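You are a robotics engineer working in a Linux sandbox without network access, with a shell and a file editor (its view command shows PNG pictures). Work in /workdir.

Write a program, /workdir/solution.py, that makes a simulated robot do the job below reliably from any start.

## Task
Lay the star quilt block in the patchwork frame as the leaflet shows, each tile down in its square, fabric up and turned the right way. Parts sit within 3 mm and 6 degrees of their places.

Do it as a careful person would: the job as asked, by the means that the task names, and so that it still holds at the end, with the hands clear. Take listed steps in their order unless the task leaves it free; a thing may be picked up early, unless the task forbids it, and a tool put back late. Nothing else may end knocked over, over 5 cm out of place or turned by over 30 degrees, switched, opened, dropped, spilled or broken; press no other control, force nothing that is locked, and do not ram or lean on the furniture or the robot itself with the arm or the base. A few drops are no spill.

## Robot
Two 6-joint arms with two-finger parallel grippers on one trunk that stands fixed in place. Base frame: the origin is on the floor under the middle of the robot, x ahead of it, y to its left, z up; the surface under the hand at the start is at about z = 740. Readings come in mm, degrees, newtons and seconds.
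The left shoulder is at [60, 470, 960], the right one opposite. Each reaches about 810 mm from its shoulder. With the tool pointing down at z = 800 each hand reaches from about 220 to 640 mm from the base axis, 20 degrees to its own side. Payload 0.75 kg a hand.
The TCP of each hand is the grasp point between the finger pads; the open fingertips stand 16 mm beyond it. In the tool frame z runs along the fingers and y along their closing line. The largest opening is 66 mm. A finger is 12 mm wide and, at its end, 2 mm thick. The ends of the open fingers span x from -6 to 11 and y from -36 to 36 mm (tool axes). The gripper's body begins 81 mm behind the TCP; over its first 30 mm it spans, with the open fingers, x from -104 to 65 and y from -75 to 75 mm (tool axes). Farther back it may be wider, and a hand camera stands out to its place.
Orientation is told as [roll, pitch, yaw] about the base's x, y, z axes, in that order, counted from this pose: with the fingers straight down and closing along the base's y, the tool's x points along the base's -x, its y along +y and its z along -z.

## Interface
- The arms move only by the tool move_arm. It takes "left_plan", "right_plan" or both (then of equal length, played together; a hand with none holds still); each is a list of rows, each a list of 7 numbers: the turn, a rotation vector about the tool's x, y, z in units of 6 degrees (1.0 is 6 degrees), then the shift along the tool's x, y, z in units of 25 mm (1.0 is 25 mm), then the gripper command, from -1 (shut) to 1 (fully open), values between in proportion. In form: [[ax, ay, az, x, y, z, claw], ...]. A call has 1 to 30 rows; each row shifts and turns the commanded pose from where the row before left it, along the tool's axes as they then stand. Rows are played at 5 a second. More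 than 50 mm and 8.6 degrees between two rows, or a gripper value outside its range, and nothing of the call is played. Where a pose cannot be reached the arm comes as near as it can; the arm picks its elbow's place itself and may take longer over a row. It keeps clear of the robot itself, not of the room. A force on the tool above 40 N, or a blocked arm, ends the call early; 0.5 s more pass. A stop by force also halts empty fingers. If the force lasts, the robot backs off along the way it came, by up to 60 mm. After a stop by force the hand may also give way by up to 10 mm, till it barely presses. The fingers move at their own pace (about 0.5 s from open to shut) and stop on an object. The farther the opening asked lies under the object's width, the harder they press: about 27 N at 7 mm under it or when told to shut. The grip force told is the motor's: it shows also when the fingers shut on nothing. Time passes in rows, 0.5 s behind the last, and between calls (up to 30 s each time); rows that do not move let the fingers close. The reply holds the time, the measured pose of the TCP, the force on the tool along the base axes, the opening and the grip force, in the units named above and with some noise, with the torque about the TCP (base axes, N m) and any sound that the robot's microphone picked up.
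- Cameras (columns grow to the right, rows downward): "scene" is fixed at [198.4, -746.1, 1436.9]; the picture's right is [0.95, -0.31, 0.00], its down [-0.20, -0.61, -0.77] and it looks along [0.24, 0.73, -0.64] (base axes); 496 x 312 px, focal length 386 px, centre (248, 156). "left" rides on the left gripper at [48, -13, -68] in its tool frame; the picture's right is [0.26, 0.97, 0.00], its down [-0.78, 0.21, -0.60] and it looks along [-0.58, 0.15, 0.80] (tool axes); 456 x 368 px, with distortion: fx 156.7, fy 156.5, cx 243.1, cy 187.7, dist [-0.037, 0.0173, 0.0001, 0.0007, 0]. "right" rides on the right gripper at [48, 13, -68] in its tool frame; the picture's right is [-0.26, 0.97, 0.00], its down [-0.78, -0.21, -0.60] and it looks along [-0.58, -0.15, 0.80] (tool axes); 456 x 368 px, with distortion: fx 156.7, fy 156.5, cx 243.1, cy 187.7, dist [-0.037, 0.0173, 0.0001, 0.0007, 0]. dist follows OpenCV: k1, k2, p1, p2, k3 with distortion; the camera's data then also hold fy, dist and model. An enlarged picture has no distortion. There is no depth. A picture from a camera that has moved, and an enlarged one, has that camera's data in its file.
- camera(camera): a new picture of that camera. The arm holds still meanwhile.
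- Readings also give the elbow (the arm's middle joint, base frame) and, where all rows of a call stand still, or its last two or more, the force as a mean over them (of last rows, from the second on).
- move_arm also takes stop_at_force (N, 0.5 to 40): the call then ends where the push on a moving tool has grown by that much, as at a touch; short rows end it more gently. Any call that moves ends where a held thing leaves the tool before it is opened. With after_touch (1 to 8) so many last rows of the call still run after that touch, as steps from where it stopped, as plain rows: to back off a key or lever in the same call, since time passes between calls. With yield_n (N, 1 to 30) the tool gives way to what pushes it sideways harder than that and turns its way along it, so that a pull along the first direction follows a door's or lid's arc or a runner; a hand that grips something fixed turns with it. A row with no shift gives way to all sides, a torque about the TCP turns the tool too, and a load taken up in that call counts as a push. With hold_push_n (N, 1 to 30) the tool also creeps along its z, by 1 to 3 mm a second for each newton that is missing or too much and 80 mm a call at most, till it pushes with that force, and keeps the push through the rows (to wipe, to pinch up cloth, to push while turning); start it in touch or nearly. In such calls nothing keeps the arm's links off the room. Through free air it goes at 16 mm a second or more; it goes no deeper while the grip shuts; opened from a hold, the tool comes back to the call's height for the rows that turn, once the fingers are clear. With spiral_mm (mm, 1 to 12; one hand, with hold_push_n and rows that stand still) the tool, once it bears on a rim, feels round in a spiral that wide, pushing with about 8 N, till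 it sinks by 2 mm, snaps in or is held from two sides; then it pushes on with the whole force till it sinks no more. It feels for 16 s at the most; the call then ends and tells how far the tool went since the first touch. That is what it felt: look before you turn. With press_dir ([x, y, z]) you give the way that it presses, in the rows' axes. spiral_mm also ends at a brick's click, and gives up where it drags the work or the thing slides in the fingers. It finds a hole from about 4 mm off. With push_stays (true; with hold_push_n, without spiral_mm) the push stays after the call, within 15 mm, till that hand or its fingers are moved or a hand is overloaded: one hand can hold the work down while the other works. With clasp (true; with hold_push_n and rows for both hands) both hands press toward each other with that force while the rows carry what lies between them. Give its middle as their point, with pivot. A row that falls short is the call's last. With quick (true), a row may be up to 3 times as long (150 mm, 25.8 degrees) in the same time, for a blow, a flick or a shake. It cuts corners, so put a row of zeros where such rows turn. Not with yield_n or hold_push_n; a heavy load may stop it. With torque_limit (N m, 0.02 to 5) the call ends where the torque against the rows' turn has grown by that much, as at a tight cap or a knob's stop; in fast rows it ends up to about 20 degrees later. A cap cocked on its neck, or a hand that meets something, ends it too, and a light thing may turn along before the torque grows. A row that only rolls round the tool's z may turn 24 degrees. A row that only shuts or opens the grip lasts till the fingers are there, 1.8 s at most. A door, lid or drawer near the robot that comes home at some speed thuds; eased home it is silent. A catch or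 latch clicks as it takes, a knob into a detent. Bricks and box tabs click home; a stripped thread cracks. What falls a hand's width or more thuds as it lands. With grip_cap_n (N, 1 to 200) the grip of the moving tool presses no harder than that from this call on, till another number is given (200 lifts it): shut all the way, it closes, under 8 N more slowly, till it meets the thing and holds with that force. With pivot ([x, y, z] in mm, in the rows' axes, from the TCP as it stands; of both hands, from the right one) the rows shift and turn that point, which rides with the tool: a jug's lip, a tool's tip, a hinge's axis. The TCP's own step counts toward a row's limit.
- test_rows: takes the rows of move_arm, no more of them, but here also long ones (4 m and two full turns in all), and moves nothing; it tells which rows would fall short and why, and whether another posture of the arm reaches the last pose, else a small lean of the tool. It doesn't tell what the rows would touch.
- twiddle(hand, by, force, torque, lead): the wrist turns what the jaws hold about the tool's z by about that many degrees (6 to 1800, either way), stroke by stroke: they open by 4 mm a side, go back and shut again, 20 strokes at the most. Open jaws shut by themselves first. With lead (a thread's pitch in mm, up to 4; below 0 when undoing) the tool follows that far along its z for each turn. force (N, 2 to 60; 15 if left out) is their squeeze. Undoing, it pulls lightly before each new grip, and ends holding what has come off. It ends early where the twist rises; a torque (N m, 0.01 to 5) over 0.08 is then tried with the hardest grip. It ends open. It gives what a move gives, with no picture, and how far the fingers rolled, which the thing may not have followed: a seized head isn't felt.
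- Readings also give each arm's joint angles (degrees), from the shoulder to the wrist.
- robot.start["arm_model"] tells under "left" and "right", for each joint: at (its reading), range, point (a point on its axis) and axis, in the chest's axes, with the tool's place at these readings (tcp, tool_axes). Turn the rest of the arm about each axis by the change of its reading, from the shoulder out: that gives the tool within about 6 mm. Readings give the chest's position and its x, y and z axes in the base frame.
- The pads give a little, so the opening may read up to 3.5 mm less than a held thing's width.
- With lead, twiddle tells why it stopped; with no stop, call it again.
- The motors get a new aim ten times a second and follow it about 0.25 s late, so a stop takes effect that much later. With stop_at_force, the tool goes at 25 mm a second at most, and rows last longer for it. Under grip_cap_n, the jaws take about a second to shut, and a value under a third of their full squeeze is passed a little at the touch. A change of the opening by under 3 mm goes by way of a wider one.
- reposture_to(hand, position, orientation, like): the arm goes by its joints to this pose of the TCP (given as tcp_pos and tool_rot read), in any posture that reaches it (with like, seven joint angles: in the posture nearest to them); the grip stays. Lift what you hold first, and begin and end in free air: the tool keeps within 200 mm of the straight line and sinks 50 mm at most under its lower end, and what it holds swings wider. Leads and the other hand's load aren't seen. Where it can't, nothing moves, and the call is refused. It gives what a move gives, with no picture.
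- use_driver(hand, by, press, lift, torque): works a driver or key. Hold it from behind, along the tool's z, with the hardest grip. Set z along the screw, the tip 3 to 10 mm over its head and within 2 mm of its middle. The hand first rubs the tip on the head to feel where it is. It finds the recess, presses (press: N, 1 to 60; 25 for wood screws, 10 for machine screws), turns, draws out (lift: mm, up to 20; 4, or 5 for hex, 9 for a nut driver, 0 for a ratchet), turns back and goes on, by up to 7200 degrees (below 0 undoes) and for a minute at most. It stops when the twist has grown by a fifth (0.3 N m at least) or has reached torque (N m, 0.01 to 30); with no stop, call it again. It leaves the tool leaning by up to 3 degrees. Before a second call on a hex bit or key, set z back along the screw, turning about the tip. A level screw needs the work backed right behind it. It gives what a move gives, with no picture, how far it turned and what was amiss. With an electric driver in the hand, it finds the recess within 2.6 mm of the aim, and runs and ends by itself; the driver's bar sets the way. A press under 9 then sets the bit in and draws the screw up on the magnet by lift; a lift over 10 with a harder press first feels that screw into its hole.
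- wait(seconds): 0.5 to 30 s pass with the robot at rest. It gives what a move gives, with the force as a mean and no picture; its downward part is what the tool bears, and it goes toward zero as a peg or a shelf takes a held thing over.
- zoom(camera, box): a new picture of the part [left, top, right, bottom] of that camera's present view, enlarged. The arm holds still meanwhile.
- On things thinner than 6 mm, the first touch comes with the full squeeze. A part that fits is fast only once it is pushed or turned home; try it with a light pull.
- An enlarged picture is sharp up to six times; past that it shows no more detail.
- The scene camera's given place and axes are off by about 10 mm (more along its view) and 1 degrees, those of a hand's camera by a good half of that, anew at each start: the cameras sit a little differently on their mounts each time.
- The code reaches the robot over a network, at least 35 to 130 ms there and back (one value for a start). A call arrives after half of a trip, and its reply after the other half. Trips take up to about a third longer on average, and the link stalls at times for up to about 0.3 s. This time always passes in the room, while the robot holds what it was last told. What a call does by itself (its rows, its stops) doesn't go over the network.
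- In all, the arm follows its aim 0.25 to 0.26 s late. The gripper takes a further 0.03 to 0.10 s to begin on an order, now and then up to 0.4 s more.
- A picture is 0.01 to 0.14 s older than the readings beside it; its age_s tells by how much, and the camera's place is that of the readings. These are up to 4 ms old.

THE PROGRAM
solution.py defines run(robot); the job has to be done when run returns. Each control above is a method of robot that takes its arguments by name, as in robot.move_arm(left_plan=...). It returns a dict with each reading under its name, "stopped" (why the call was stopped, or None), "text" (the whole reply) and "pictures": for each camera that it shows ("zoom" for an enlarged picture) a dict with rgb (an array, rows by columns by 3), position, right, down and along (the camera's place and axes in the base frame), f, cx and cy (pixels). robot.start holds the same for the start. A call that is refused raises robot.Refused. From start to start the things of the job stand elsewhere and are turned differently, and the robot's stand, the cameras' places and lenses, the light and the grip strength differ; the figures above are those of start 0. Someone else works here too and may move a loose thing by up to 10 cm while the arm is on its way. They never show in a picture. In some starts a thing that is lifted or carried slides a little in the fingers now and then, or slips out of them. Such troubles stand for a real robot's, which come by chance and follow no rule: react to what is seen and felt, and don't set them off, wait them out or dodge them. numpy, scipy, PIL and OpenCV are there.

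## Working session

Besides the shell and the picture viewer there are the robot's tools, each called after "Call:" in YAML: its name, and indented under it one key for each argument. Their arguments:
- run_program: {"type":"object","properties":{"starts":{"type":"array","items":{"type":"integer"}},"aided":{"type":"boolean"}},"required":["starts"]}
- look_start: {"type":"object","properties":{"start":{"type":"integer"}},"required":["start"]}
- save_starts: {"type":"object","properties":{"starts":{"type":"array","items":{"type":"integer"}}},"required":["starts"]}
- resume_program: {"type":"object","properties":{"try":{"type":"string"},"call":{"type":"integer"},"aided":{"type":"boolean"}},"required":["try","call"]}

Start 0 reads:
time_s: 0.0
left_tcp_pos: [321.5, 146.5, 1028.8]
left_tool_rot: [0.7, 0.6, -0.2]
left_contact_force: [0.5, 0.6, -0.5]
left_torque: [-0.02, -0.02, -0.01]
left_grip_width: 65.8
left_finger_force: 0.0
left_joint angles: [51.1, 11.8, 0.0, 80.7, 0.0, 88.5, 50.8]
left_elbow: [134.2, 376.7, 1242.7]
right_tcp_pos: [327.6, -130.5, 1042.9]
right_tool_rot: [-0.7, 0.5, 0.3]
right_contact_force: [0.1, -1.0, 0.0]
right_torque: [0.03, 0.01, 0.01]
right_grip_width: 66.0
right_finger_force: 0.0
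right_joint angles: [51.8, 15.0, 0.0, 73.4, 0.0, 92.5, 51.5]
right_elbow: [141.5, -366.5, 1234.1]
chest position: [-0.1, -0.1, 960.0]
chest axes: [[1.0, 0.0004, 0.0], [-0.0004, 1.0, 0.0], [0.0, 0.0, 1.0]]
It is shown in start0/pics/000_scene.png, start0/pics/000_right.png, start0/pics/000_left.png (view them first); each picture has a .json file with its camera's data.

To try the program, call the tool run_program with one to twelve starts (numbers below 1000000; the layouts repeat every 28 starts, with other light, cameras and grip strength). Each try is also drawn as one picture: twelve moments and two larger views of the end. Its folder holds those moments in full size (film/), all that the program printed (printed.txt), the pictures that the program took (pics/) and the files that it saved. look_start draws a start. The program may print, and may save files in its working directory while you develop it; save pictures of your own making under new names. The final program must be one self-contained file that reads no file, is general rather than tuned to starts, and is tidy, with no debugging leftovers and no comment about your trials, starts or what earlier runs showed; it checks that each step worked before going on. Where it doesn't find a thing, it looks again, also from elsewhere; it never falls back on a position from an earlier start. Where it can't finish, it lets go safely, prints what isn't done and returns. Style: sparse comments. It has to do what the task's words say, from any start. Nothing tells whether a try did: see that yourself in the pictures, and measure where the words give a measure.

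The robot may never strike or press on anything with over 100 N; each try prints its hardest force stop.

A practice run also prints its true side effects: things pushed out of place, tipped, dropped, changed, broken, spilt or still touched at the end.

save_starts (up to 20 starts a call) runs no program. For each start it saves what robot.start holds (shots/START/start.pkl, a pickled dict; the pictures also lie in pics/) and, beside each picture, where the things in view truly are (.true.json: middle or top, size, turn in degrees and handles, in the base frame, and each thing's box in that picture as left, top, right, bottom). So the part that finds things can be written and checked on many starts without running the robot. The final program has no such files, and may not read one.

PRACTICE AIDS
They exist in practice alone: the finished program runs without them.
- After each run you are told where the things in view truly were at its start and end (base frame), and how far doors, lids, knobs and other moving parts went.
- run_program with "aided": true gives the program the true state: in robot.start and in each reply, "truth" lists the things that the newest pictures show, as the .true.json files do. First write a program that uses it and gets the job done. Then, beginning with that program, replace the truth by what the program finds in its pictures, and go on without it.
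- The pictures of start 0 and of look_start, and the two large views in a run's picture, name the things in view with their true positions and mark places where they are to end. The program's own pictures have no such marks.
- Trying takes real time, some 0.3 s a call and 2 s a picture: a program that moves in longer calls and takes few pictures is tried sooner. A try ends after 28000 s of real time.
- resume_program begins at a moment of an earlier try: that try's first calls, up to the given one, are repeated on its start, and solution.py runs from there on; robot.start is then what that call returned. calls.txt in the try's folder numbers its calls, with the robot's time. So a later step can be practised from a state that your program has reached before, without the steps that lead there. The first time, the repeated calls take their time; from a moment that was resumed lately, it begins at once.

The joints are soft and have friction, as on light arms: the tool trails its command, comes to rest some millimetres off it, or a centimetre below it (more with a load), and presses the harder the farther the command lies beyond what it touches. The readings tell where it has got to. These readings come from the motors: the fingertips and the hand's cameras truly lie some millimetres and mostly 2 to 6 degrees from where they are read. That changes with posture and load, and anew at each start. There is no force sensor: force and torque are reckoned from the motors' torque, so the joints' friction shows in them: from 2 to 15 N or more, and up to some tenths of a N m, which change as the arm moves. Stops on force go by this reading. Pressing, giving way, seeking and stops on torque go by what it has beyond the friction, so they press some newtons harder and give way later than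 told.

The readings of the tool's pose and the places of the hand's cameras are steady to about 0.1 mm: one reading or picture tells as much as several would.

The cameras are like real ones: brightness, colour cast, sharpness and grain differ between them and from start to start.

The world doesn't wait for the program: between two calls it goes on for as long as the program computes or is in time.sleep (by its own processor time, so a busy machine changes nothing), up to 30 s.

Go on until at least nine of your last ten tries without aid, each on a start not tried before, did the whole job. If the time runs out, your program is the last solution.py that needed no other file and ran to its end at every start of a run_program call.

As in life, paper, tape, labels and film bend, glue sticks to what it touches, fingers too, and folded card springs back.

```bash
cd /workdir; ls -laR . | head -50; cat start0/pics/*.json; nproc; free -g
```

```text
.:
total 16
drwxr-xr-x  4 agent agent 4096 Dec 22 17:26 .
drwxr-xr-x 22 root  root  4096 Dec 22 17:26 ..
drwxr-xr-x  2 agent agent 4096 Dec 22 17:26 pics
drwxr-xr-x  3 agent agent 4096 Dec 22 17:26 start0

./pics:
total 8
drwxr-xr-x 2 agent agent 4096 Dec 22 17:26 .
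drwxr-xr-x 4 agent agent 4096 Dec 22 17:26 ..

./start0:
total 12
drwxr-xr-x 3 agent agent 4096 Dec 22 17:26 .
drwxr-xr-x 4 agent agent 4096 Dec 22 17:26 ..
drwxr-xr-x 2 agent agent 4096 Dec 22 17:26 pics

./start0/pics:
total 740
drwxr-xr-x 2 agent agent   4096 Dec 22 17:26 .
drwxr-xr-x 3 agent agent   4096 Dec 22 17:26 ..
-rw-r--r-- 1 agent agent    273 Jan  1  1970 000_left.json
-rw-r--r-- 1 agent agent 242367 Jan  1  1970 000_left.png
-rw-r--r-- 1 agent agent    276 Jan  1  1970 000_right.json
-rw-r--r-- 1 agent agent 235912 Jan  1  1970 000_right.png
-rw-r--r-- 1 agent agent    193 Jan  1  1970 000_scene.json
-rw-r--r-- 1 agent agent 249970 Jan  1  1970 000_scene.png
{"position": [275.4, 133.4, 1097.1], "right": [-0.2515, 0.9677, 0.0159], "down": [0.7824, 0.1937, 0.5919], "along": [0.5697, 0.1612, -0.8059], "f": 156.7, "cx": 243.1, "cy": 187.7, "fy": 156.5, "dist": [-0.037, 0.0173, 0.0001, 0.0007, 0], "model": "radial", "age_s": 0.036}{"position": [280.9, -117.1, 1111.0], "right": [0.2515, 0.9678, -0.0129], "down": [0.7817, -0.1953, 0.5922], "along": [0.5706, -0.1591, -0.8056], "f": 156.7, "cx": 243.1, "cy": 187.7, "fy": 156.5, "dist": [-0.037, 0.0173, 0.0001, 0.0007, 0], "model": "radial", "age_s": 0.027}{"position": [198.4, -746.1, 1436.9], "right": [0.9501, -0.312, 0.0], "down": [-0.2, -0.6091, -0.7674], "along": [0.2394, 0.7291, -0.6411], "f": 385.7, "cx": 248.0, "cy": 156.0, "age_s": 0.102}2
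               total        used        free      shared  buff/cache   available
Mem:               3           0           3           0           0           3
Swap:              0           0           0
```

View /workdir/start0/pics/000_scene.png

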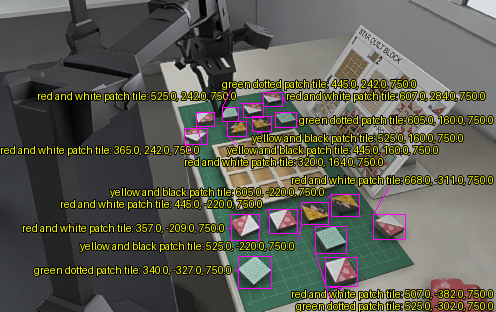

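View /workdir/start0/pics/000_right.png

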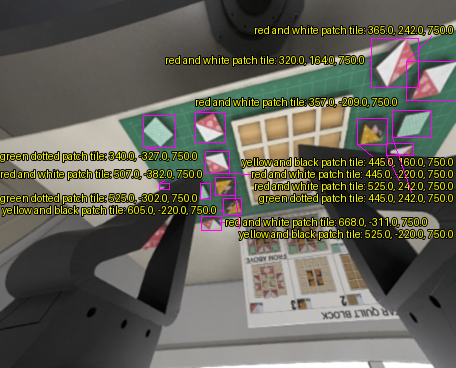

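View /workdir/start0/pics/000_left.png

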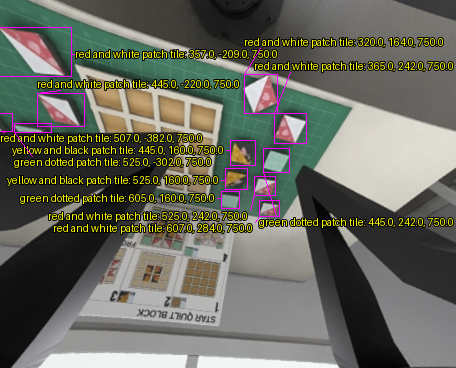

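Call:
save_starts:
  starts: [0,1,2,3,4,5,6,7,8,9,10,11,12,13]

```text
shots/0: start.pkl, pics/000_scene.true.json, pics/000_right.true.json, pics/000_left.true.json
shots/1: start.pkl, pics/000_scene.true.json, pics/000_right.true.json, pics/000_left.true.json
shots/2: start.pkl, pics/000_scene.true.json, pics/000_right.true.json, pics/000_left.true.json
shots/3: start.pkl, pics/000_scene.true.json, pics/000_right.true.json, pics/000_left.true.json
shots/4: start.pkl, pics/000_scene.true.json, pics/000_right.true.json, pics/000_left.true.json
shots/5: start.pkl, pics/000_scene.true.json, pics/000_right.true.json, pics/000_left.true.json
shots/6: start.pkl, pics/000_scene.true.json, pics/000_right.true.json, pics/000_left.true.json
shots/7: start.pkl, pics/000_scene.true.json, pics/000_right.true.json, pics/000_left.true.json
shots/8: start.pkl, pics/000_scene.true.json, pics/000_right.true.json, pics/000_left.true.json
shots/9: start.pkl, pics/000_scene.true.json, pics/000_right.true.json, pics/000_left.true.json
shots/10: start.pkl, pics/000_scene.true.json, pics/000_right.true.json, pics/000_left.true.json
shots/11: start.pkl, pics/000_scene.true.json, pics/000_right.true.json, pics/000_left.true.json
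shots/12: start.pkl, pics/000_scene.true.json, pics/000_right.true.json, pics/000_left.true.json
shots/13: start.pkl, pics/000_scene.true.json, pics/000_right.true.json, pics/000_left.true.json
```

Call:
look_start:
  start: 1

```text
time_s: 0.0
left_tcp_pos: [324.7, 137.6, 1047.2]
left_tool_rot: [0.6, 0.5, -0.2]
left_contact_force: [-0.1, -0.1, 0.3]
left_torque: [0.03, 0.0, 0.0]
left_grip_width: 65.9
left_finger_force: 0.0
left_joint angles: [51.4, 13.5, 0.0, 74.7, 0.1, 92.6, 51.2]
left_elbow: [138.9, 370.0, 1238.0]
right_tcp_pos: [331.4, -118.6, 1031.9]
right_tool_rot: [-0.6, 0.6, 0.2]
right_contact_force: [-0.1, 0.6, -0.1]
right_torque: [0.0, 0.01, 0.02]
right_grip_width: 65.9
right_finger_force: 0.1
right_joint angles: [52.2, 17.6, 0.0, 71.8, 0.1, 91.6, 52.0]
right_elbow: [147.1, -352.4, 1229.1]
chest position: [0.1, -0.0, 959.9]
chest axes: [[1.0, 0.0, 0.0], [0.0, 1.0, 0.0], [0.0, 0.0, 1.0]]
pictures: runs/002_start1/pics/000_scene.png, runs/002_start1/pics/000_right.png, runs/002_start1/pics/000_left.png
```

```bash
cd /workdir; ls shots/0 shots/0/pics; cat shots/0/pics/000_scene.true.json; python3 -c "
import pickle
s=pickle.load(open('shots/0/start.pkl','rb'))
for k,v in s.items():
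    if k=='pictures':
        for c,p in v.items(): print(c,{a:(b if a!='rgb' else b.shape) for a,b in p.items()})
    else: print(k,repr(v))
"; python3 -c "import cv2,scipy,numpy,sys;print(cv2.__version__,scipy.__version__,numpy.__version__,sys.version)"; pip list 2>/dev/null
```

```text
shots/0:
pics
start.pkl

shots/0/pics:
000_left.json
000_left.png
000_left.true.json
000_right.json
000_right.png
000_right.true.json
000_scene.json
000_scene.png
000_scene.true.json
{"time_s": 0.0, "things": [{"name": "yellow and black patch tile", "centre": [525.0, 160.0, 750.0], "size": [48.0, 48.0, 15.0], "yaw": -180.0, "tilt": 0, "foot_top_z": [743.0, 758.0], "box": [252, 116, 271, 131]}, {"name": "red and white patch tile", "centre": [357.0, -209.0, 750.0], "size": [48.0, 48.0, 15.0], "yaw": -78.0, "tilt": 0, "foot_top_z": [743.0, 758.0], "box": [231, 214, 259, 240]}, {"name": "red and white patch tile", "centre": [507.0, -382.0, 750.0], "size": [48.0, 48.0, 15.0], "yaw": 89.0, "tilt": 0, "foot_top_z": [743.0, 758.0], "box": [325, 257, 357, 286]}, {"name": "green dotted patch tile", "centre": [340.0, -327.0, 750.0], "size": [48.0, 48.0, 15.0], "yaw": 24.0, "tilt": 0, "foot_top_z": [743.0, 758.0], "box": [238, 256, 271, 288]}, {"name": "yellow and black patch tile", "centre": [445.0, 160.0, 750.0], "size": [48.0, 48.0, 15.0], "yaw": -90.0, "tilt": 0, "foot_top_z": [743.0, 758.0], "box": [227, 121, 246, 136]}, {"name": "red and white patch tile", "centre": [445.0, -220.0, 750.0], "size": [48.0, 48.0, 15.0], "yaw": 93.0, "tilt": 0, "foot_top_z": [743.0, 758.0], "box": [269, 209, 297, 233]}, {"name": "red and white patch tile", "centre": [525.0, 242.0, 750.0], "size": [48.0, 48.0, 15.0], "yaw": -176.0, "tilt": 0, "foot_top_z": [743.0, 758.0], "box": [243, 103, 263, 117]}, {"name": "green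 dotted patch tile", "centre": [445.0, 242.0, 750.0], "size": [48.0, 48.0, 15.0], "yaw": 88.0, "tilt": 0, "foot_top_z": [743.0, 758.0], "box": [222, 107, 238, 121]}, {"name": "yellow and black patch tile", "centre": [605.0, -220.0, 750.0], "size": [48.0, 48.0, 15.0], "yaw": 0.0, "tilt": 0, "foot_top_z": [743.0, 758.0], "box": [331, 194, 359, 216]}, {"name": "red and white patch tile", "centre": [365.0, 242.0, 750.0], "size": [48.0, 48.0, 15.0], "yaw": 89.0, "tilt": 0, "foot_top_z": [743.0, 758.0], "box": [196, 112, 214, 126]}, {"name": "red and white patch tile", "centre": [668.0, -311.0, 750.0], "size": [48.0, 48.0, 15.0], "yaw": 14.0, "tilt": 6, "foot_top_z": [740.0, 761.0], "box": [373, 214, 405, 239]}, {"name": "green dotted patch tile", "centre": [605.0, 160.0, 750.0], "size": [48.0, 48.0, 15.0], "yaw": 92.0, "tilt": 0, "foot_top_z": [743.0, 758.0], "box": [275, 112, 296, 127]}, {"name": "yellow and black patch tile", "centre": [525.0, -220.0, 750.0], "size": [48.0, 48.0, 15.0], "yaw": 177.0, "tilt": 0, "foot_top_z": [743.0, 758.0], "box": [301, 202, 328, 224]}, {"name": "red and white patch tile", "centre": [607.0, 284.0, 750.0], "size": [48.0, 48.0, 15.0], "yaw": -176.0, "tilt": 0, "foot_top_z": [743.0, 758.0], "box": [263, 92, 282, 106]}, {"name": "red and white patch tile", "centre": [320.0, 164.0, 750.0], "size": [48.0, 48.0, 15.0], "yaw": -141.0, "tilt": 0, "foot_top_z": [743.0, 758.0], "box": [184, 128, 207, 144]}, {"name": "green dotted patch tile", "centre": [525.0, -302.0, 750.0], "size": [48.0, 48.0, 15.0], "yaw": 3.0, "tilt": 0, "foot_top_z": [743.0, 758.0], "box": [315, 226, 346, 253]}]}stopped None
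text 'time_s: 0.0\nleft_tcp_pos: [321.5, 146.5, 1028.8]\nleft_tool_rot: [0.7, 0.6, -0.2]\nleft_contact_force: [0.5, 0.6, -0.5]\nleft_torque: [-0.02, -0.02, -0.01]\nleft_grip_width: 65.8\nleft_finger_force: 0.0\nleft_joint angles: [51.1, 11.8, 0.0, 80.7, 0.0, 88.5, 50.8]\nleft_elbow: [134.2, 376.7, 1242.7]\nright_tcp_pos: [327.6, -130.5, 1042.9]\nright_tool_rot: [-0.7, 0.5, 0.3]\nright_contact_force: [0.1, -1.0, 0.0]\nright_torque: [0.03, 0.01, 0.01]\nright_grip_width: 66.0\nright_finger_force: 0.0\nright_joint angles: [51.8, 15.0, 0.0, 73.4, 0.0, 92.5, 51.5]\nright_elbow: [141.5, -366.5, 1234.1]\nchest position: [-0.1, -0.1, 960.0]\nchest axes: [[1.0, 0.0004, 0.0], [-0.0004, 1.0, 0.0], [0.0, 0.0, 1.0]]'
time_s 0.0
left_tcp_pos [321.5, 146.5, 1028.8]
left_tool_rot [0.7, 0.6, -0.2]
left_contact_force [0.5, 0.6, -0.5]
left_torque [-0.02, -0.02, -0.01]
left_grip_width 65.8
left_finger_force 0.0
left_joint angles [51.1, 11.8, 0.0, 80.7, 0.0, 88.5, 50.8]
left_elbow [134.2, 376.7, 1242.7]
right_tcp_pos [327.6, -130.5, 1042.9]
right_tool_rot [-0.7, 0.5, 0.3]
right_contact_force [0.1, -1.0, 0.0]
right_torque [0.03, 0.01, 0.01]
right_grip_width 66.0
right_finger_force 0.0
right_joint angles [51.8, 15.0, 0.0, 73.4, 0.0, 92.5, 51.5]
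right_elbow [141.5, -366.5, 1234.1]
chest position [-0.1, -0.1, 960.0]
chest axes [[1.0, 0.0004, 0.0], [-0.0004, 1.0, 0.0], [0.0, 0.0, 1.0]]
scene {'position': array([ 198.4, -746.1, 1436.9]), 'right': array([ 0.9501, -0.312 ,  0.    ]), 'down': array([-0.2   , -0.6091, -0.7674]), 'along': array([ 0.2394,  0.7291, -0.6411]), 'f': 385.7, 'cx': 248.0, 'cy': 156.0, 'age_s': 0.102, 'rgb': (312, 496, 3)}
right {'position': array([ 280.9, -117.1, 1111. ]), 'right': array([ 0.2515,  0.9678, -0.0129]), 'down': array([ 0.7817, -0.1953,  0.5922]), 'along': array([ 0.5706, -0.1591, -0.8056]), 'f': 156.7, 'cx': 243.1, 'cy': 187.7, 'fy': 156.5, 'dist': array([-0.037 ,  0.0173,  0.0001,  0.0007,  0.    ]), 'model': 'radial', 'age_s': 0.027, 'rgb': (368, 456, 3)}
left {'position': array([ 275.4,  133.4, 1097.1]), 'right': array([-0.2515,  0.9677,  0.0159]), 'down': array([0.7824, 0.1937, 0.5919]), 'along': array([ 0.5697,  0.1612, -0.8059]), 'f': 156.7, 'cx': 243.1, 'cy': 187.7, 'fy': 156.5, 'dist': array([-0.037 ,  0.0173,  0.0001,  0.0007,  0.    ]), 'model': 'radial', 'age_s': 0.036, 'rgb': (368, 456, 3)}
arm_model {'left': {'at': [51.06, 11.81, 0.0, 80.66, 0.02, 88.47, 50.77], 'range': [[-175.0, 175.0], [-104.0, 70.0], [0.0, 0.0], [2.0, 178.0], [-175.0, 175.0], [-105.0, 126.0], [-175.0, 175.0]], 'point': [[60.0, 470.0, -48.0], [60.0, 470.0, 0.0], [60.0, 470.0, 0.0], [135.2, 376.9, 281.5], [260.8, 221.5, 272.8], [323.6, 143.8, 268.5], [322.5, 145.1, 163.8]], 'axis': [[0.0, 0.0, -1.0], [0.7778, 0.6285, 0.0], [0.0, 0.0, 0.0], [0.7778, 0.6285, 0.0], [-0.6279, 0.7771, 0.0431], [0.7778, 0.6285, -0.0003], [0.0106, -0.0125, 0.9999]], 'slides': [False, False, False, False, False, False, False], 'tcp': [321.6, 146.3, 68.8], 'tool_axes': [[-0.9999, 0.0042, 0.0098], [0.0044, 0.9999, 0.0125], [-0.0098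, 0.0125, -0.9999]]}, 'right': {'at': [51.77, 15.01, 0.0, 73.41, -0.03, 92.46, 51.46], 'range': [[-175.0, 175.0], [-104.0, 70.0], [0.0, 0.0], [2.0, 178.0], [-175.0, 175.0], [-105.0, 126.0], [-175.0, 175.0]], 'point': [[60.0, -470.0, -48.1], [60.0, -470.0, 0.0], [60.0, -470.0, 0.0], [143.7, -363.8, 274.3], [267.4, -206.7, 279.8], [329.3, -128.2, 282.6], [328.3, -129.5, 177.8]], 'axis': [[0.0, 0.0, 1.0], [-0.7855, 0.6188, 0.0], [0.0, 0.0, 0.0], [-0.7855, 0.6188, 0.0], [0.6186, 0.7852, 0.0275], [-0.7855, 0.6188, -0.0005], [-0.0092, -0.0125, -0.9999]], 'slides': [False, False, False, False, False, False, False], 'tcp': [327.5, -130.7, 82.8], 'tool_axes': [[-1.0, -0.0046, 0.0084], [-0.0047, 0.9999, -0.0124], [-0.0084, -0.0125, -0.9999]]}}
4.12.0 1.16.1 2.3.5 3.13.15 (main, Aug  5 2026, 12:25:43) [GCC 15.3.0]
```

View /workdir/runs/002_start1/pics/000_scene.png

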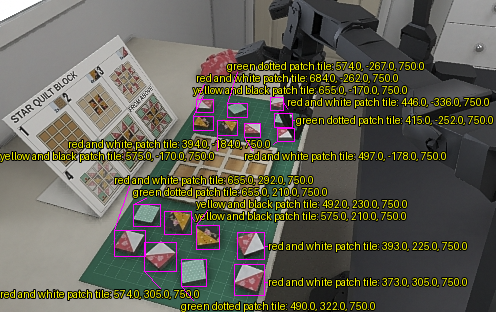

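```bash
cd /workdir; mkdir -p v; cat > mont.py <<'E'
import pickle,cv2,numpy as np,sys
def load(i): return pickle.load(open(f'shots/{i}/start.pkl','rb'))
if __name__=='__main__':
    cam=sys.argv[1]; ids=[int(a) for a in sys.argv[3:]]
    ims=[cv2.resize(load(i)['pictures'][cam]['rgb'],None,fx=2,fy=2,interpolation=cv2.INTER_CUBIC) for i in ids]
    while len(ims)%2: ims.append(ims[0]*0)
    m=np.vstack([np.hstack(ims[k:k+2]) for k in range(0,len(ims),2)])
    cv2.imwrite(sys.argv[2],m[...,::-1])
E
python3 mont.py scene v/a.png 0 1 2 3; python3 mont.py scene v/b.png 4 5 6 7
python3 - <<'E'
import json,pickle
for i in range(14):
    s=pickle.load(open(f'shots/{i}/start.pkl','rb'))
    p=s['pictures']['scene']
    print(i,p['position'],p['along'],p['f'],s['pictures']['left']['f'],s['chest position'])
    T={}
    for c in ['scene','left','right']:
        for t in json.load(open(f'shots/{i}/pics/000_{c}.true.json'))['things']:
            T[(t['name'],tuple(t['centre']))]=t
    print(len(T),[(t['name'][:3],*[int(x) for x in t['centre']],int(t['yaw']),t['tilt']) for t in sorted(T.values(),key=lambda t:t['centre'][1])])
E
```

```text
0 [ 198.4 -746.1 1436.9] [ 0.2394  0.7291 -0.6411] 385.7 156.7 [-0.1, -0.1, 960.0]
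16 [('red', 507, -382, 750, 89, 0), ('gre', 340, -327, 750, 24, 0), ('red', 668, -311, 750, 14, 6), ('gre', 525, -302, 750, 3, 0), ('red', 445, -220, 750, 93, 0), ('yel', 605, -220, 750, 0, 0), ('yel', 525, -220, 750, 177, 0), ('red', 357, -209, 750, -78, 0), ('yel', 525, 160, 750, -180, 0), ('yel', 445, 160, 750, -90, 0), ('gre', 605, 160, 750, 92, 0), ('red', 320, 164, 750, -141, 0), ('red', 525, 242, 750, -176, 0), ('gre', 445, 242, 750, 88, 0), ('red', 365, 242, 750, 89, 0), ('red', 607, 284, 750, -176, 0)]
1 [ 270.8  697.5 1444.6] [ 0.1874 -0.7161 -0.6723] 364.9 156.7 [0.1, -0.0, 959.9]
16 [('red', 446, -336, 750, -99, 0), ('gre', 574, -267, 750, -41, 0), ('red', 684, -262, 750, 8, 0), ('gre', 415, -252, 750, 2, 0), ('red', 394, -184, 750, 106, 0), ('red', 497, -178, 750, -167, 0), ('yel', 655, -170, 750, 0, 0), ('yel', 575, -170, 750, 177, 0), ('yel', 575, 210, 750, -180, 0), ('gre', 655, 210, 750, 92, 0), ('red', 393, 225, 750, 127, 0), ('yel', 492, 230, 750, 25, 0), ('red', 655, 292, 750, 180, 0), ('red', 574, 305, 750, -113, 0), ('red', 373, 305, 750, -96, 0), ('gre', 490, 322, 750, 28, 0)]
2 [-849.6 1159.4 2216.1] [ 0.5507 -0.5655 -0.614 ] 428.6 156.7 [0.1, -0.1, 959.8]
16 [('gre', 468, -369, 750, 67, 0), ('red', 546, -365, 750, -100, 0), ('gre', 279, -323, 750, -77, 0), ('red', 363, -307, 750, -21, 0), ('yel', 641, -285, 749, -23, 3), ('red', 315, -220, 750, 1, 0), ('yel', 475, -220, 750, 177, 0), ('red', 410, -211, 750, -173, 0), ('red', 304, 156, 750, -99, 0), ('yel', 475, 160, 750, -180, 0), ('yel', 395, 160, 750, -90, 0), ('gre', 555, 160, 750, 92, 0), ('gre', 395, 242, 750, 88, 0), ('red', 317, 263, 750, 86, 0), ('red', 474, 265, 750, 19, 0), ('red', 586, 281, 750, 93, 0)]
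3 [ 233.  -622.9 1501.3] [ 0.1966  0.6803 -0.706 ] 352.4 156.7 [-0.1, -0.1, 959.9]
16 [('gre', 511, -275, 750, -104, 0), ('gre', 326, -261, 750, 138, 0), ('red', 614, -260, 750, 140, 0), ('red', 414, -259, 750, 66, 0), ('yel', 525, -170, 750, 177, 0), ('red', 412, -158, 750, 127, 0), ('yel', 607, -157, 750, 167, 0), ('red', 330, -153, 750, 87, 0), ('yel', 525, 210, 750, -180, 0), ('yel', 445, 210, 750, -90, 0), ('gre', 605, 210, 750, 92, 0), ('red', 365, 210, 750, 87, 0), ('gre', 445, 292, 750, 88, 0), ('red', 518, 336, 750, 133, 0), ('red', 364, 362, 750, 164, 0), ('red', 632, 362, 750, 131, 0)]
4 [-377.3 -795.6 2120.4] [ 0.4621  0.4705 -0.7517] 428.6 156.7 [-0.1, -0.1, 960.0]
16 [('gre', 370, -336, 750, 148, 0), ('red', 445, -302, 750, 177, 0), ('gre', 525, -302, 750, 3, 0), ('red', 631, -299, 750, -161, 0), ('red', 368, -253, 750, 4, 0), ('red', 445, -220, 750, 93, 0), ('yel', 626, -202, 750, 98, 0), ('yel', 521, -201, 750, 90, 0), ('red', 312, 124, 750, 2, 0), ('yel', 525, 160, 750, -180, 0), ('yel', 445, 160, 750, -90, 0), ('gre', 605, 160, 750, 92, 0), ('red', 350, 209, 750, 121, 0), ('red', 525, 242, 750, -176, 0), ('gre', 445, 242, 750, 88, 0), ('red', 604, 326, 750, 33, 0)]
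5 [  49.1 1013.2 2210. ] [ 0.2014 -0.5537 -0.808 ] 428.6 156.7 [0.2, -0.1, 959.9]
16 [('gre', 555, -280, 750, -81, 0), ('red', 443, -261, 750, -110, 0), ('gre', 333, -218, 750, 52, 0), ('red', 671, -206, 750, -35, 5), ('red', 440, -168, 750, 57, 0), ('red', 326, -143, 750, 77, 0), ('yel', 615, -128, 750, -113, 0), ('yel', 525, -120, 750, 177, 0), ('gre', 628, 247, 750, -59, 0), ('yel', 525, 260, 750, -180, 0), ('red', 365, 260, 750, 87, 0), ('yel', 436, 269, 750, -56, 0), ('red', 322, 335, 750, -162, 0), ('red', 634, 365, 750, -33, 0), ('gre', 437, 368, 750, -17, 0), ('red', 525, 375, 750, 41, 0)]
6 [ 156.5 -804.  1365.2] [ 0.3498  0.7507 -0.5604] 407.8 156.7 [0.1, 0.2, 959.9]
16 [('red', 618, -361, 750, 161, 0), ('gre', 516, -342, 750, -114, 0), ('gre', 317, -323, 750, 80, 0), ('red', 426, -307, 750, -73, 0), ('red', 340, -245, 750, 0, 0), ('red', 445, -220, 750, 93, 0), ('yel', 605, -220, 750, 0, 0), ('yel', 525, -220, 750, 177, 0), ('yel', 525, 160, 750, -180, 0), ('yel', 445, 160, 750, -90, 0), ('gre', 629, 161, 750, 40, 0), ('red', 339, 166, 750, -129, 0), ('red', 639, 249, 750, 153, 0), ('red', 336, 294, 750, 178, 0), ('gre', 439, 296, 750, -117, 0), ('red', 542, 304, 750, 178, 0)]
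7 [ 190.6  639.5 1634.6] [ 0.1609 -0.5226 -0.8373] 336.7 156.7 [0.0, -0.0, 960.0]
16 [('red', 395, -160, 750, -126, 0), ('gre', 315, -152, 750, 2, 0), ('red', 555, -152, 750, 178, 0), ('gre', 475, -152, 750, 3, 0), ('red', 280, -80, 750, -176, 0), ('red', 395, -70, 750, 93, 0), ('yel', 555, -70, 750, 0, 0), ('yel', 475, -70, 750, 177, 0), ('red', 314, 296, 750, 61, 0), ('yel', 464, 297, 750, 28, 0), ('yel', 395, 310, 750, -90, 0), ('gre', 555, 310, 750, 92, 0), ('red', 518, 386, 750, -64, 0), ('red', 306, 420, 750, 120, 0), ('gre', 427, 465, 750, 143, 0), ('red', 574, 466, 750, -49, 0)]
8 [ 274.2 -734.8 1422.4] [ 0.172   0.7569 -0.6305] 375.7 156.7 [-0.2, -0.1, 959.9]
16 [('red', 528, -341, 750, -103, 0), ('red', 646, -330, 750, 160, 0), ('gre', 380, -252, 750, -102, 0), ('gre', 575, -252, 750, 3, 0), ('yel', 659, -188, 750, 163, 0), ('yel', 586, -183, 750, -180, 0), ('red', 389, -178, 750, 149, 0), ('red', 475, -157, 750, 57, 0), ('yel', 575, 210, 750, -180, 0), ('gre', 655, 210, 750, 92, 0), ('red', 415, 210, 750, 87, 0), ('yel', 494, 232, 750, -45, 0), ('red', 374, 278, 750, -16, 0), ('red', 575, 292, 750, -176, 0), ('red', 655, 292, 750, 180, 0), ('gre', 447, 314, 750, 9, 0)]
9 [ -202.5 -1025.4  2059.9] [ 0.3574  0.5995 -0.7162] 428.6 156.7 [0.0, 0.1, 959.9]
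16 [('red', 492, -334, 750, -168, 0), ('red', 617, -329, 750, -32, 0), ('gre', 363, -326, 750, -140, 0), ('gre', 538, -248, 750, 78, 0), ('red', 365, -170, 750, 1, 0), ('yel', 525, -170, 750, 177, 0), ('red', 444, -153, 750, -21, 0), ('yel', 588, -150, 750, -178, 0), ('yel', 525, 210, 750, -180, 0), ('yel', 445, 210, 750, -90, 0), ('gre', 605, 210, 750, 92, 0), ('red', 353, 220, 750, 107, 0), ('red', 525, 292, 750, -176, 0), ('red', 365, 292, 750, 89, 0), ('red', 705, 315, 747, -97, 0), ('gre', 452, 325, 750, -179, 0)]
10 [-429.8 -926.  1980.9] [ 0.4821  0.5842 -0.6528] 428.6 156.7 [-0.0, -0.0, 959.9]
16 [('red', 469, -288, 750, 17, 0), ('gre', 558, -277, 750, 36, 0), ('red', 676, -221, 750, -59, 4), ('gre', 320, -219, 750, 85, 0), ('red', 436, -167, 750, 113, 0), ('yel', 523, -135, 750, 165, 0), ('yel', 605, -120, 750, 0, 0), ('red', 321, -118, 750, -141, 0), ('red', 315, 238, 750, -170, 0), ('gre', 634, 247, 750, 73, 0), ('yel', 525, 260, 750, -180, 0), ('yel', 445, 260, 750, -90, 0), ('red', 626, 331, 750, -103, 0), ('gre', 445, 342, 750, 88, 0), ('red', 535, 350, 750, 30, 0), ('red', 331, 351, 750, -124, 0)]
11 [ 211.2 -254.8 1761. ] [ 0.1709  0.2564 -0.9513] 375.3 156.7 [-0.1, 0.0, 959.9]
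16 [('red', 432, -344, 750, -66, 0), ('gre', 343, -336, 750, -101, 0), ('gre', 509, -321, 750, -26, 0), ('red', 681, -288, 749, 170, 4), ('yel', 566, -242, 750, 107, 0), ('red', 345, -230, 750, 60, 0), ('red', 445, -220, 750, 93, 0), ('yel', 642, -203, 750, 92, 0), ('yel', 525, 160, 750, -180, 0), ('yel', 445, 160, 750, -90, 0), ('gre', 605, 160, 750, 92, 0), ('red', 365, 160, 750, 87, 0), ('gre', 445, 242, 750, 88, 0), ('red', 690, 242, 749, -44, 3), ('red', 363, 268, 750, -109, 0), ('red', 521, 319, 750, 32, 0)]
12 [  -45.7 -1121.3  1212.8] [ 0.391   0.8771 -0.2788] 428.6 156.7 [-0.0, 0.0, 960.0]
16 [('red', 647, -316, 750, 84, 0), ('red', 445, -302, 750, 177, 0), ('gre', 365, -302, 750, 2, 0), ('gre', 525, -302, 750, 3, 0), ('yel', 529, -234, 750, 15, 0), ('red', 317, -222, 750, -114, 0), ('red', 445, -220, 750, 93, 0), ('yel', 605, -220, 750, 0, 0), ('yel', 459, 139, 750, 9, 0), ('red', 381, 144, 750, -8, 0), ('yel', 525, 160, 750, -180, 0), ('gre', 605, 160, 750, 92, 0), ('red', 680, 230, 750, -75, 4), ('gre', 495, 240, 750, -17, 0), ('red', 366, 266, 750, -121, 0), ('red', 546, 334, 750, -122, 0)]
13 [ 202.7 -985.8 1617.6] [ 0.1728  0.7642 -0.6214] 428.6 156.7 [-0.0, -0.1, 960.1]
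16 [('red', 445, -302, 750, 177, 0), ('gre', 365, -302, 750, 2, 0), ('red', 605, -302, 750, 178, 0), ('gre', 525, -302, 750, 3, 0), ('yel', 602, -236, 750, -88, 0), ('red', 441, -234, 750, 9, 0), ('red', 365, -220, 750, 1, 0), ('yel', 527, -204, 750, -71, 0), ('yel', 525, 160, 750, -180, 0), ('yel', 445, 160, 750, -90, 0), ('red', 365, 160, 750, 87, 0), ('gre', 588, 165, 750, 84, 0), ('red', 339, 236, 750, 177, 0), ('red', 650, 265, 750, 7, 0), ('red', 541, 290, 750, -174, 0), ('gre', 401, 330, 750, -32, 0)]
```

View /workdir/v/a.png

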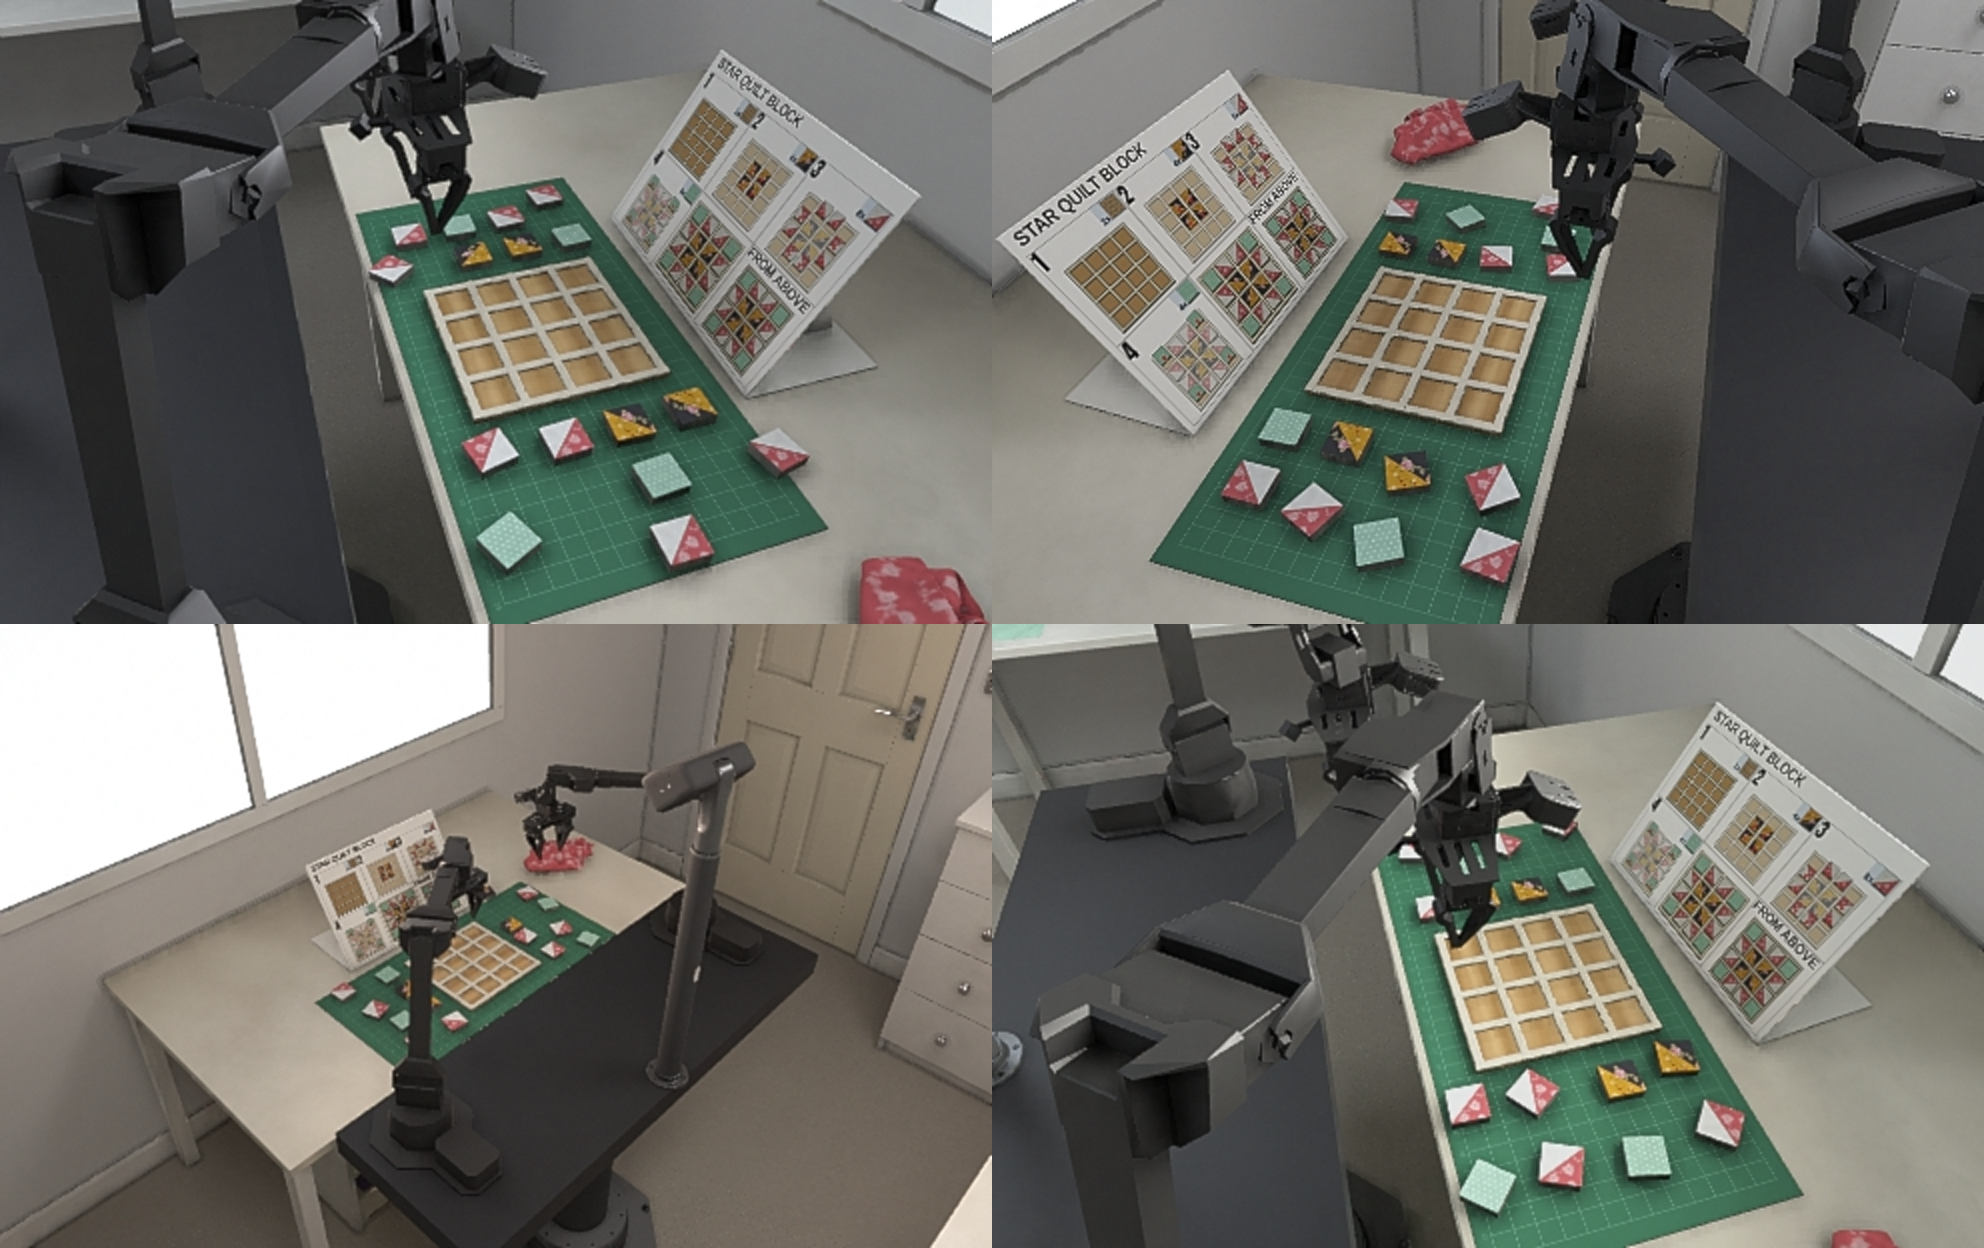

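View /workdir/v/b.png

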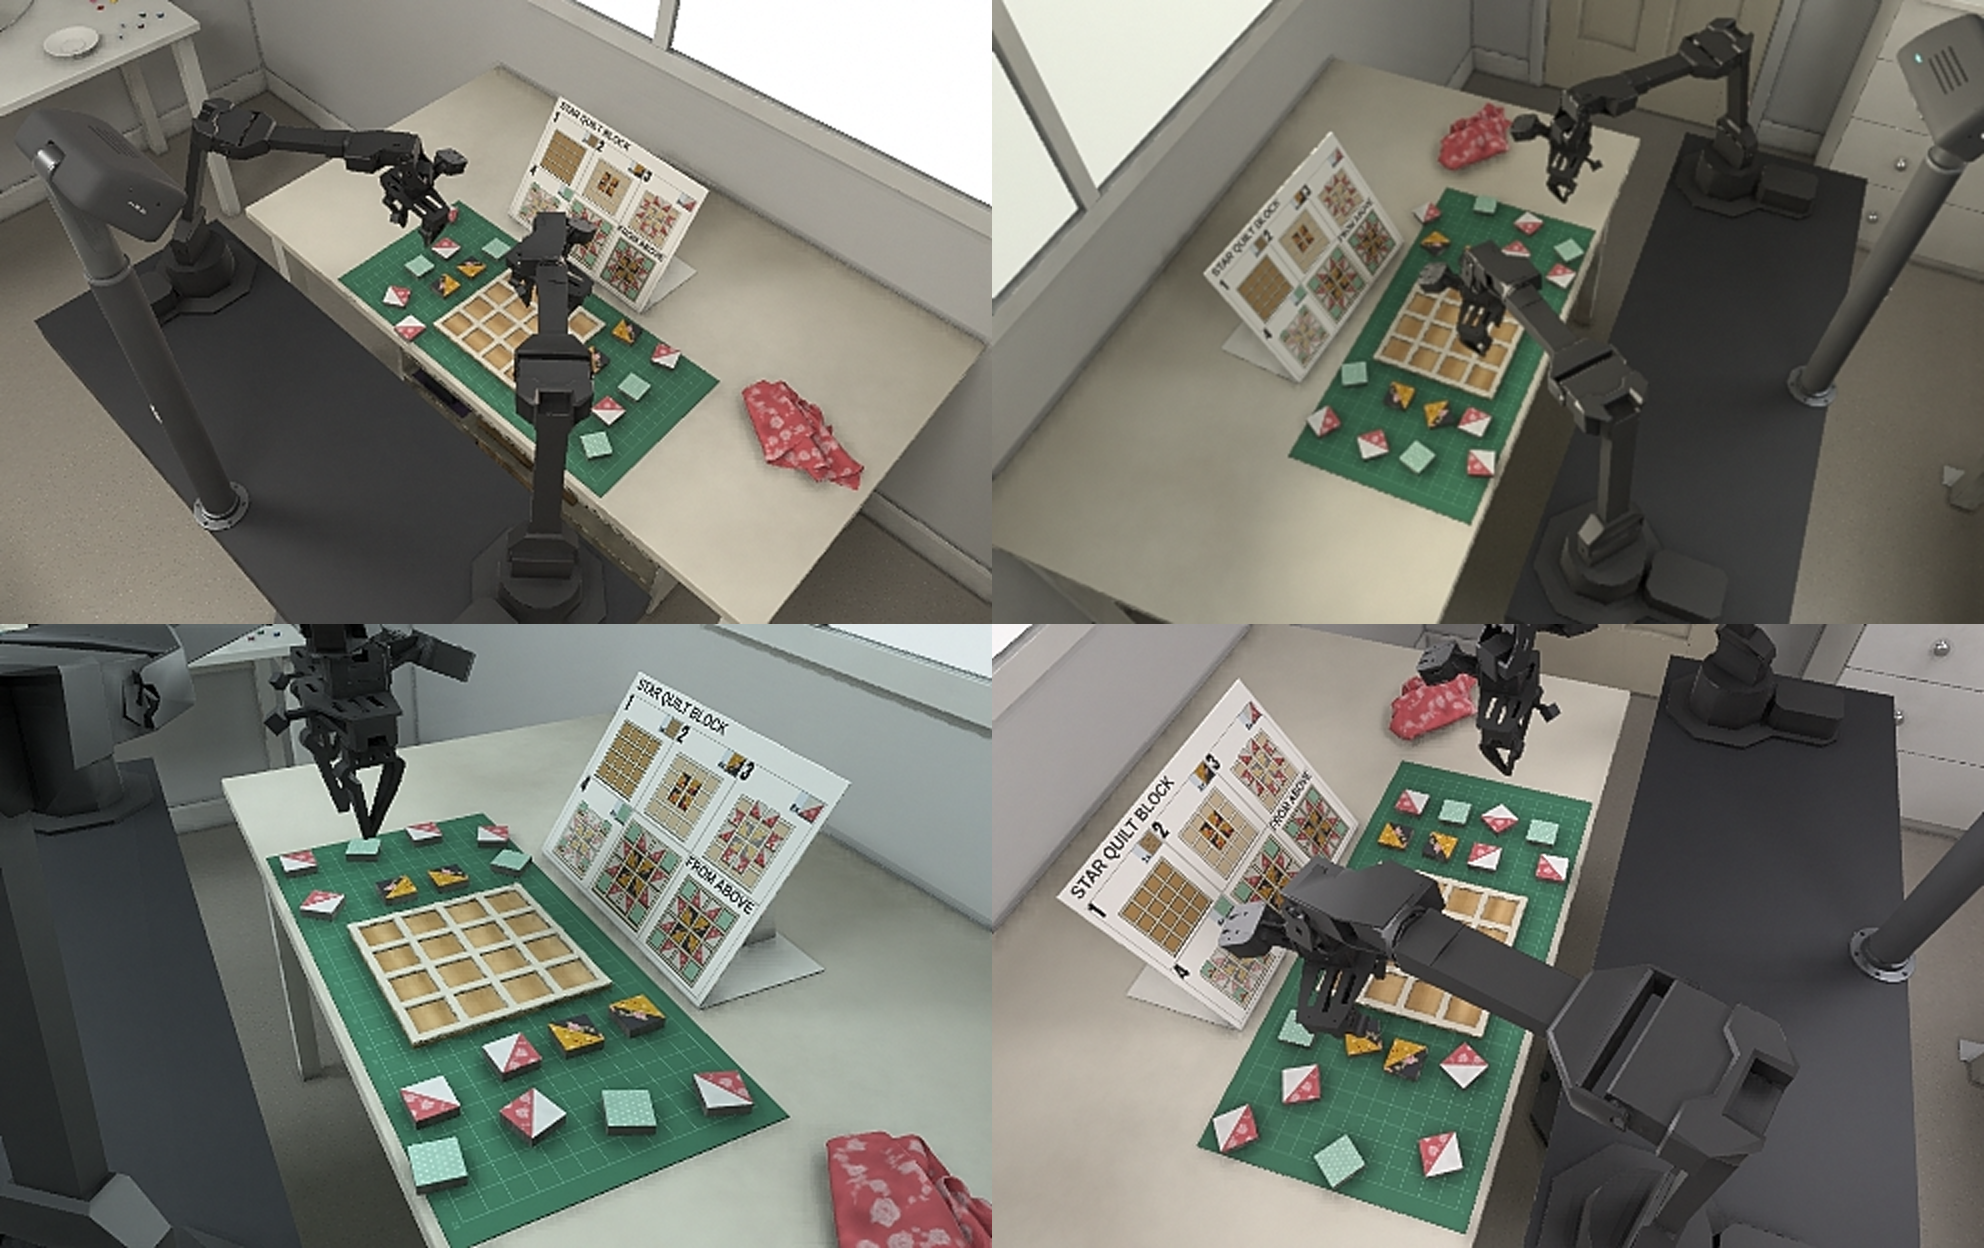

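```bash
cd /workdir; cat > solution.py <<'E'
import numpy as np, pickle
def run(robot):
    out=[]
    for cam,box in [('scene',[300,15,470,205]),('scene',[335,115,405,195]),('scene',[355,40,455,150]),('scene',[200,115,345,215]),('right',[240,205,400,335]),('right',[225,90,355,210])]:
        r=robot.zoom(camera=cam,box=box)
        print({k:(v if k!='pictures' else {c:{a:(b if a!='rgb' else b.shape) for a,b in p.items()} for c,p in v.items()}) for k,v in r.items() if k in('pictures','time_s','text')})
    r=robot.move_arm(left_plan=[[0,0,0,0,0,1,1]]*2)
    print(r.keys(), r['text'], r.get('pictures',{}).keys())
    r=robot.test_rows(left_plan=[[0,0,0,-16,0,8,1]])
    print(r)
    r=robot.camera(camera='left')
    print(r.keys(), r['text'], r.get('pictures',{}).keys())
    print([a for a in dir(robot) if not a.startswith('_')])
E
```

```text
(no output)
```

Call:
run_program:
  starts: [0]

```text
start 0: the program ran to its end; ended at 1 s after 9 calls; force stops 0; side effects: none; picture: runs/003_start0/film.png
truly, at the start (base frame, mm): yellow and black patch tile middle [525.0, 160.0, 750.0], turned -180.0 degrees; red and white patch tile middle [357.0, -209.0, 750.0], turned -78.0 degrees; red and white patch tile middle [507.0, -382.0, 750.0], turned 89.0 degrees; green dotted patch tile middle [340.0, -327.0, 750.0], turned 24.0 degrees; yellow and black patch tile middle [445.0, 160.0, 750.0], turned -90.0 degrees; red and white patch tile middle [445.0, -220.0, 750.0], turned 93.0 degrees; red and white patch tile middle [525.0, 242.0, 750.0], turned -176.0 degrees; green dotted patch tile middle [445.0, 242.0, 750.0], turned 88.0 degrees; yellow and black patch tile middle [605.0, -220.0, 750.0], turned 0.0 degrees; red and white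 patch tile middle [365.0, 242.0, 750.0], turned 89.0 degrees; red and white patch tile middle [668.0, -311.0, 750.0], turned 14.0 degrees; green dotted patch tile middle [605.0, 160.0, 750.0], turned 92.0 degrees; yellow and black patch tile middle [525.0, -220.0, 750.0], turned 177.0 degrees; red and white patch tile middle [607.0, 284.0, 750.0], turned -176.0 degrees; red and white patch tile middle [320.0, 164.0, 750.0], turned -141.0 degrees; green dotted patch tile middle [525.0, -302.0, 750.0], turned 3.0 degrees
truly, at the end (base frame, mm): yellow and black patch tile middle [525.0, 160.0, 750.0], turned -180.0 degrees; red and white patch tile middle [357.0, -209.0, 750.0], turned -78.0 degrees; red and white patch tile middle [507.0, -382.0, 750.0], turned 89.0 degrees; green dotted patch tile middle [340.0, -327.0, 750.0], turned 24.0 degrees; yellow and black patch tile middle [445.0, 160.0, 750.0], turned -90.0 degrees; red and white patch tile middle [445.0, -220.0, 750.0], turned 93.0 degrees; red and white patch tile middle [525.0, 242.0, 750.0], turned -176.0 degrees; green dotted patch tile middle [445.0, 242.0, 750.0], turned 88.0 degrees; yellow and black patch tile middle [605.0, -220.0, 750.0], turned 0.0 degrees; red and white patch tile middle [365.0, 242.0, 750.0], turned 89.0 degrees; red and white patch tile middle [668.0, -311.0, 750.0], turned 14.0 degrees; green dotted patch tile middle [605.0, 160.0, 750.0], turned 92.0 degrees; yellow and black patch tile middle [525.0, -220.0, 750.0], turned 177.0 degrees; red and white patch tile middle [607.0, 284.0, 750.0], turned -176.0 degrees; red and white patch tile middle [320.0, 164.0, 750.0], turned -141.0 degrees; green dotted patch tile middle [525.0, -302.0, 750.0], turned 3.0 degrees
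2   , -0.6091, -0.7674]), 'along': array([ 0.2394,  0.7291, -0.6411]), 'f': 1203.4, 'cx': 171.6, 'cy': 127.9, 'age_s': 0.065, 'rgb': (312, 496, 3)}}}
{'text': '2.80 times; it has an f, cx and cy of its own', 'pictures': {'zoom': {'position': array([ 280.9, -117.2, 1111. ]), 'right': array([ 0.2519,  0.9677, -0.0129]), 'down': array([ 0.7816, -0.1956,  0.5924]), 'along': array([ 0.5707, -0.1594, -0.8055]), 'f': 438.7, 'cx': 9.0, 'cy': -48.5, 'age_s': 0.039, 'rgb': (373, 456, 3)}}}
{'text': '3.05 times; it has an f, cx and cy of its own', 'pictures': {'zoom': {'position': array([ 280.9, -117.2, 1111. ]), 'right': array([ 0.2519,  0.9677, -0.013 ]), 'down': array([ 0.7815, -0.1955,  0.5925]), 'along': array([ 0.5708, -0.1595, -0.8054]), 'f': 477.4, 'cx': 82.4, 'cy': 303.5, 'age_s': 0.042, 'rgb': (373, 456, 3)}}}
dict_keys(['stopped', 'text', 'time_s', 'left_tcp_pos', 'left_tool_rot', 'left_contact_force', 'left_torque', 'left_grip_width', 'left_finger_force', 'left_joint angles', 'left_elbow', 'right_tcp_pos', 'right_tool_rot', 'right_contact_force', 'right_torque', 'right_grip_width', 'right_finger_force', 'right_joint angles', 'right_elbow', "left joints allow a turn about the tool's z of", 'chest position', 'chest axes', 'pictures']) time_s: 1.3
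left_tcp_pos: [321.9, 145.7, 985.2]
left_tool_rot: [0.3, 0.2, -0.2]
left_contact_force: [0.9, -0.7, 1.7]
left_torque: [0.09, 0.14, 0.0]
left_grip_width: 65.8
left_finger_force: 0.1
left_joint angles: [51.1, 12.5, 0.0, 88.1, 0.0, 79.8, 50.8]
left_elbow: [135.7, 374.0, 1240.1]
right_tcp_pos: [327.6, -130.6, 1043.0]
right_tool_rot: [-0.7, 0.5, 0.3]
right_contact_force: [-2.4, -2.2, -2.2]
right_torque: [0.14, -0.07, 0.0]
right_grip_width: 66.0
right_finger_force: 0.2
right_joint angles: [51.8, 15.0, 0.0, 73.4, -0.1, 92.5, 51.5]
right_elbow: [141.5, -366.5, 1234.1]
left joints allow a turn about the tool's z of: [220.0, -120.0]
chest position: [-0.1, -0.1, 960.0]
chest axes: [[1.0, 0.0, 0.0], [0.0, 1.0, 0.0], [0.0, 0.0, 1.0]] dict_keys([])
{'stopped': None, 'text': 'left hand would fall short: row 1 (row 1: joint 2 at its end (1 is at the shoulder); short by 184.0 mm and 0.0 degrees; no clear posture reaches the last pose from here)', 'left hand would fall short': 'row 1 (row 1: joint 2 at its end (1 is at the shoulder); short by 184.0 mm and 0.0 degrees; no clear posture reaches the last pose from here)', 'pictures': {}}
dict_keys(['stopped', 'text', 'taken', 'pictures']) taken dict_keys(['left'])
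['Refused', 'start']
```

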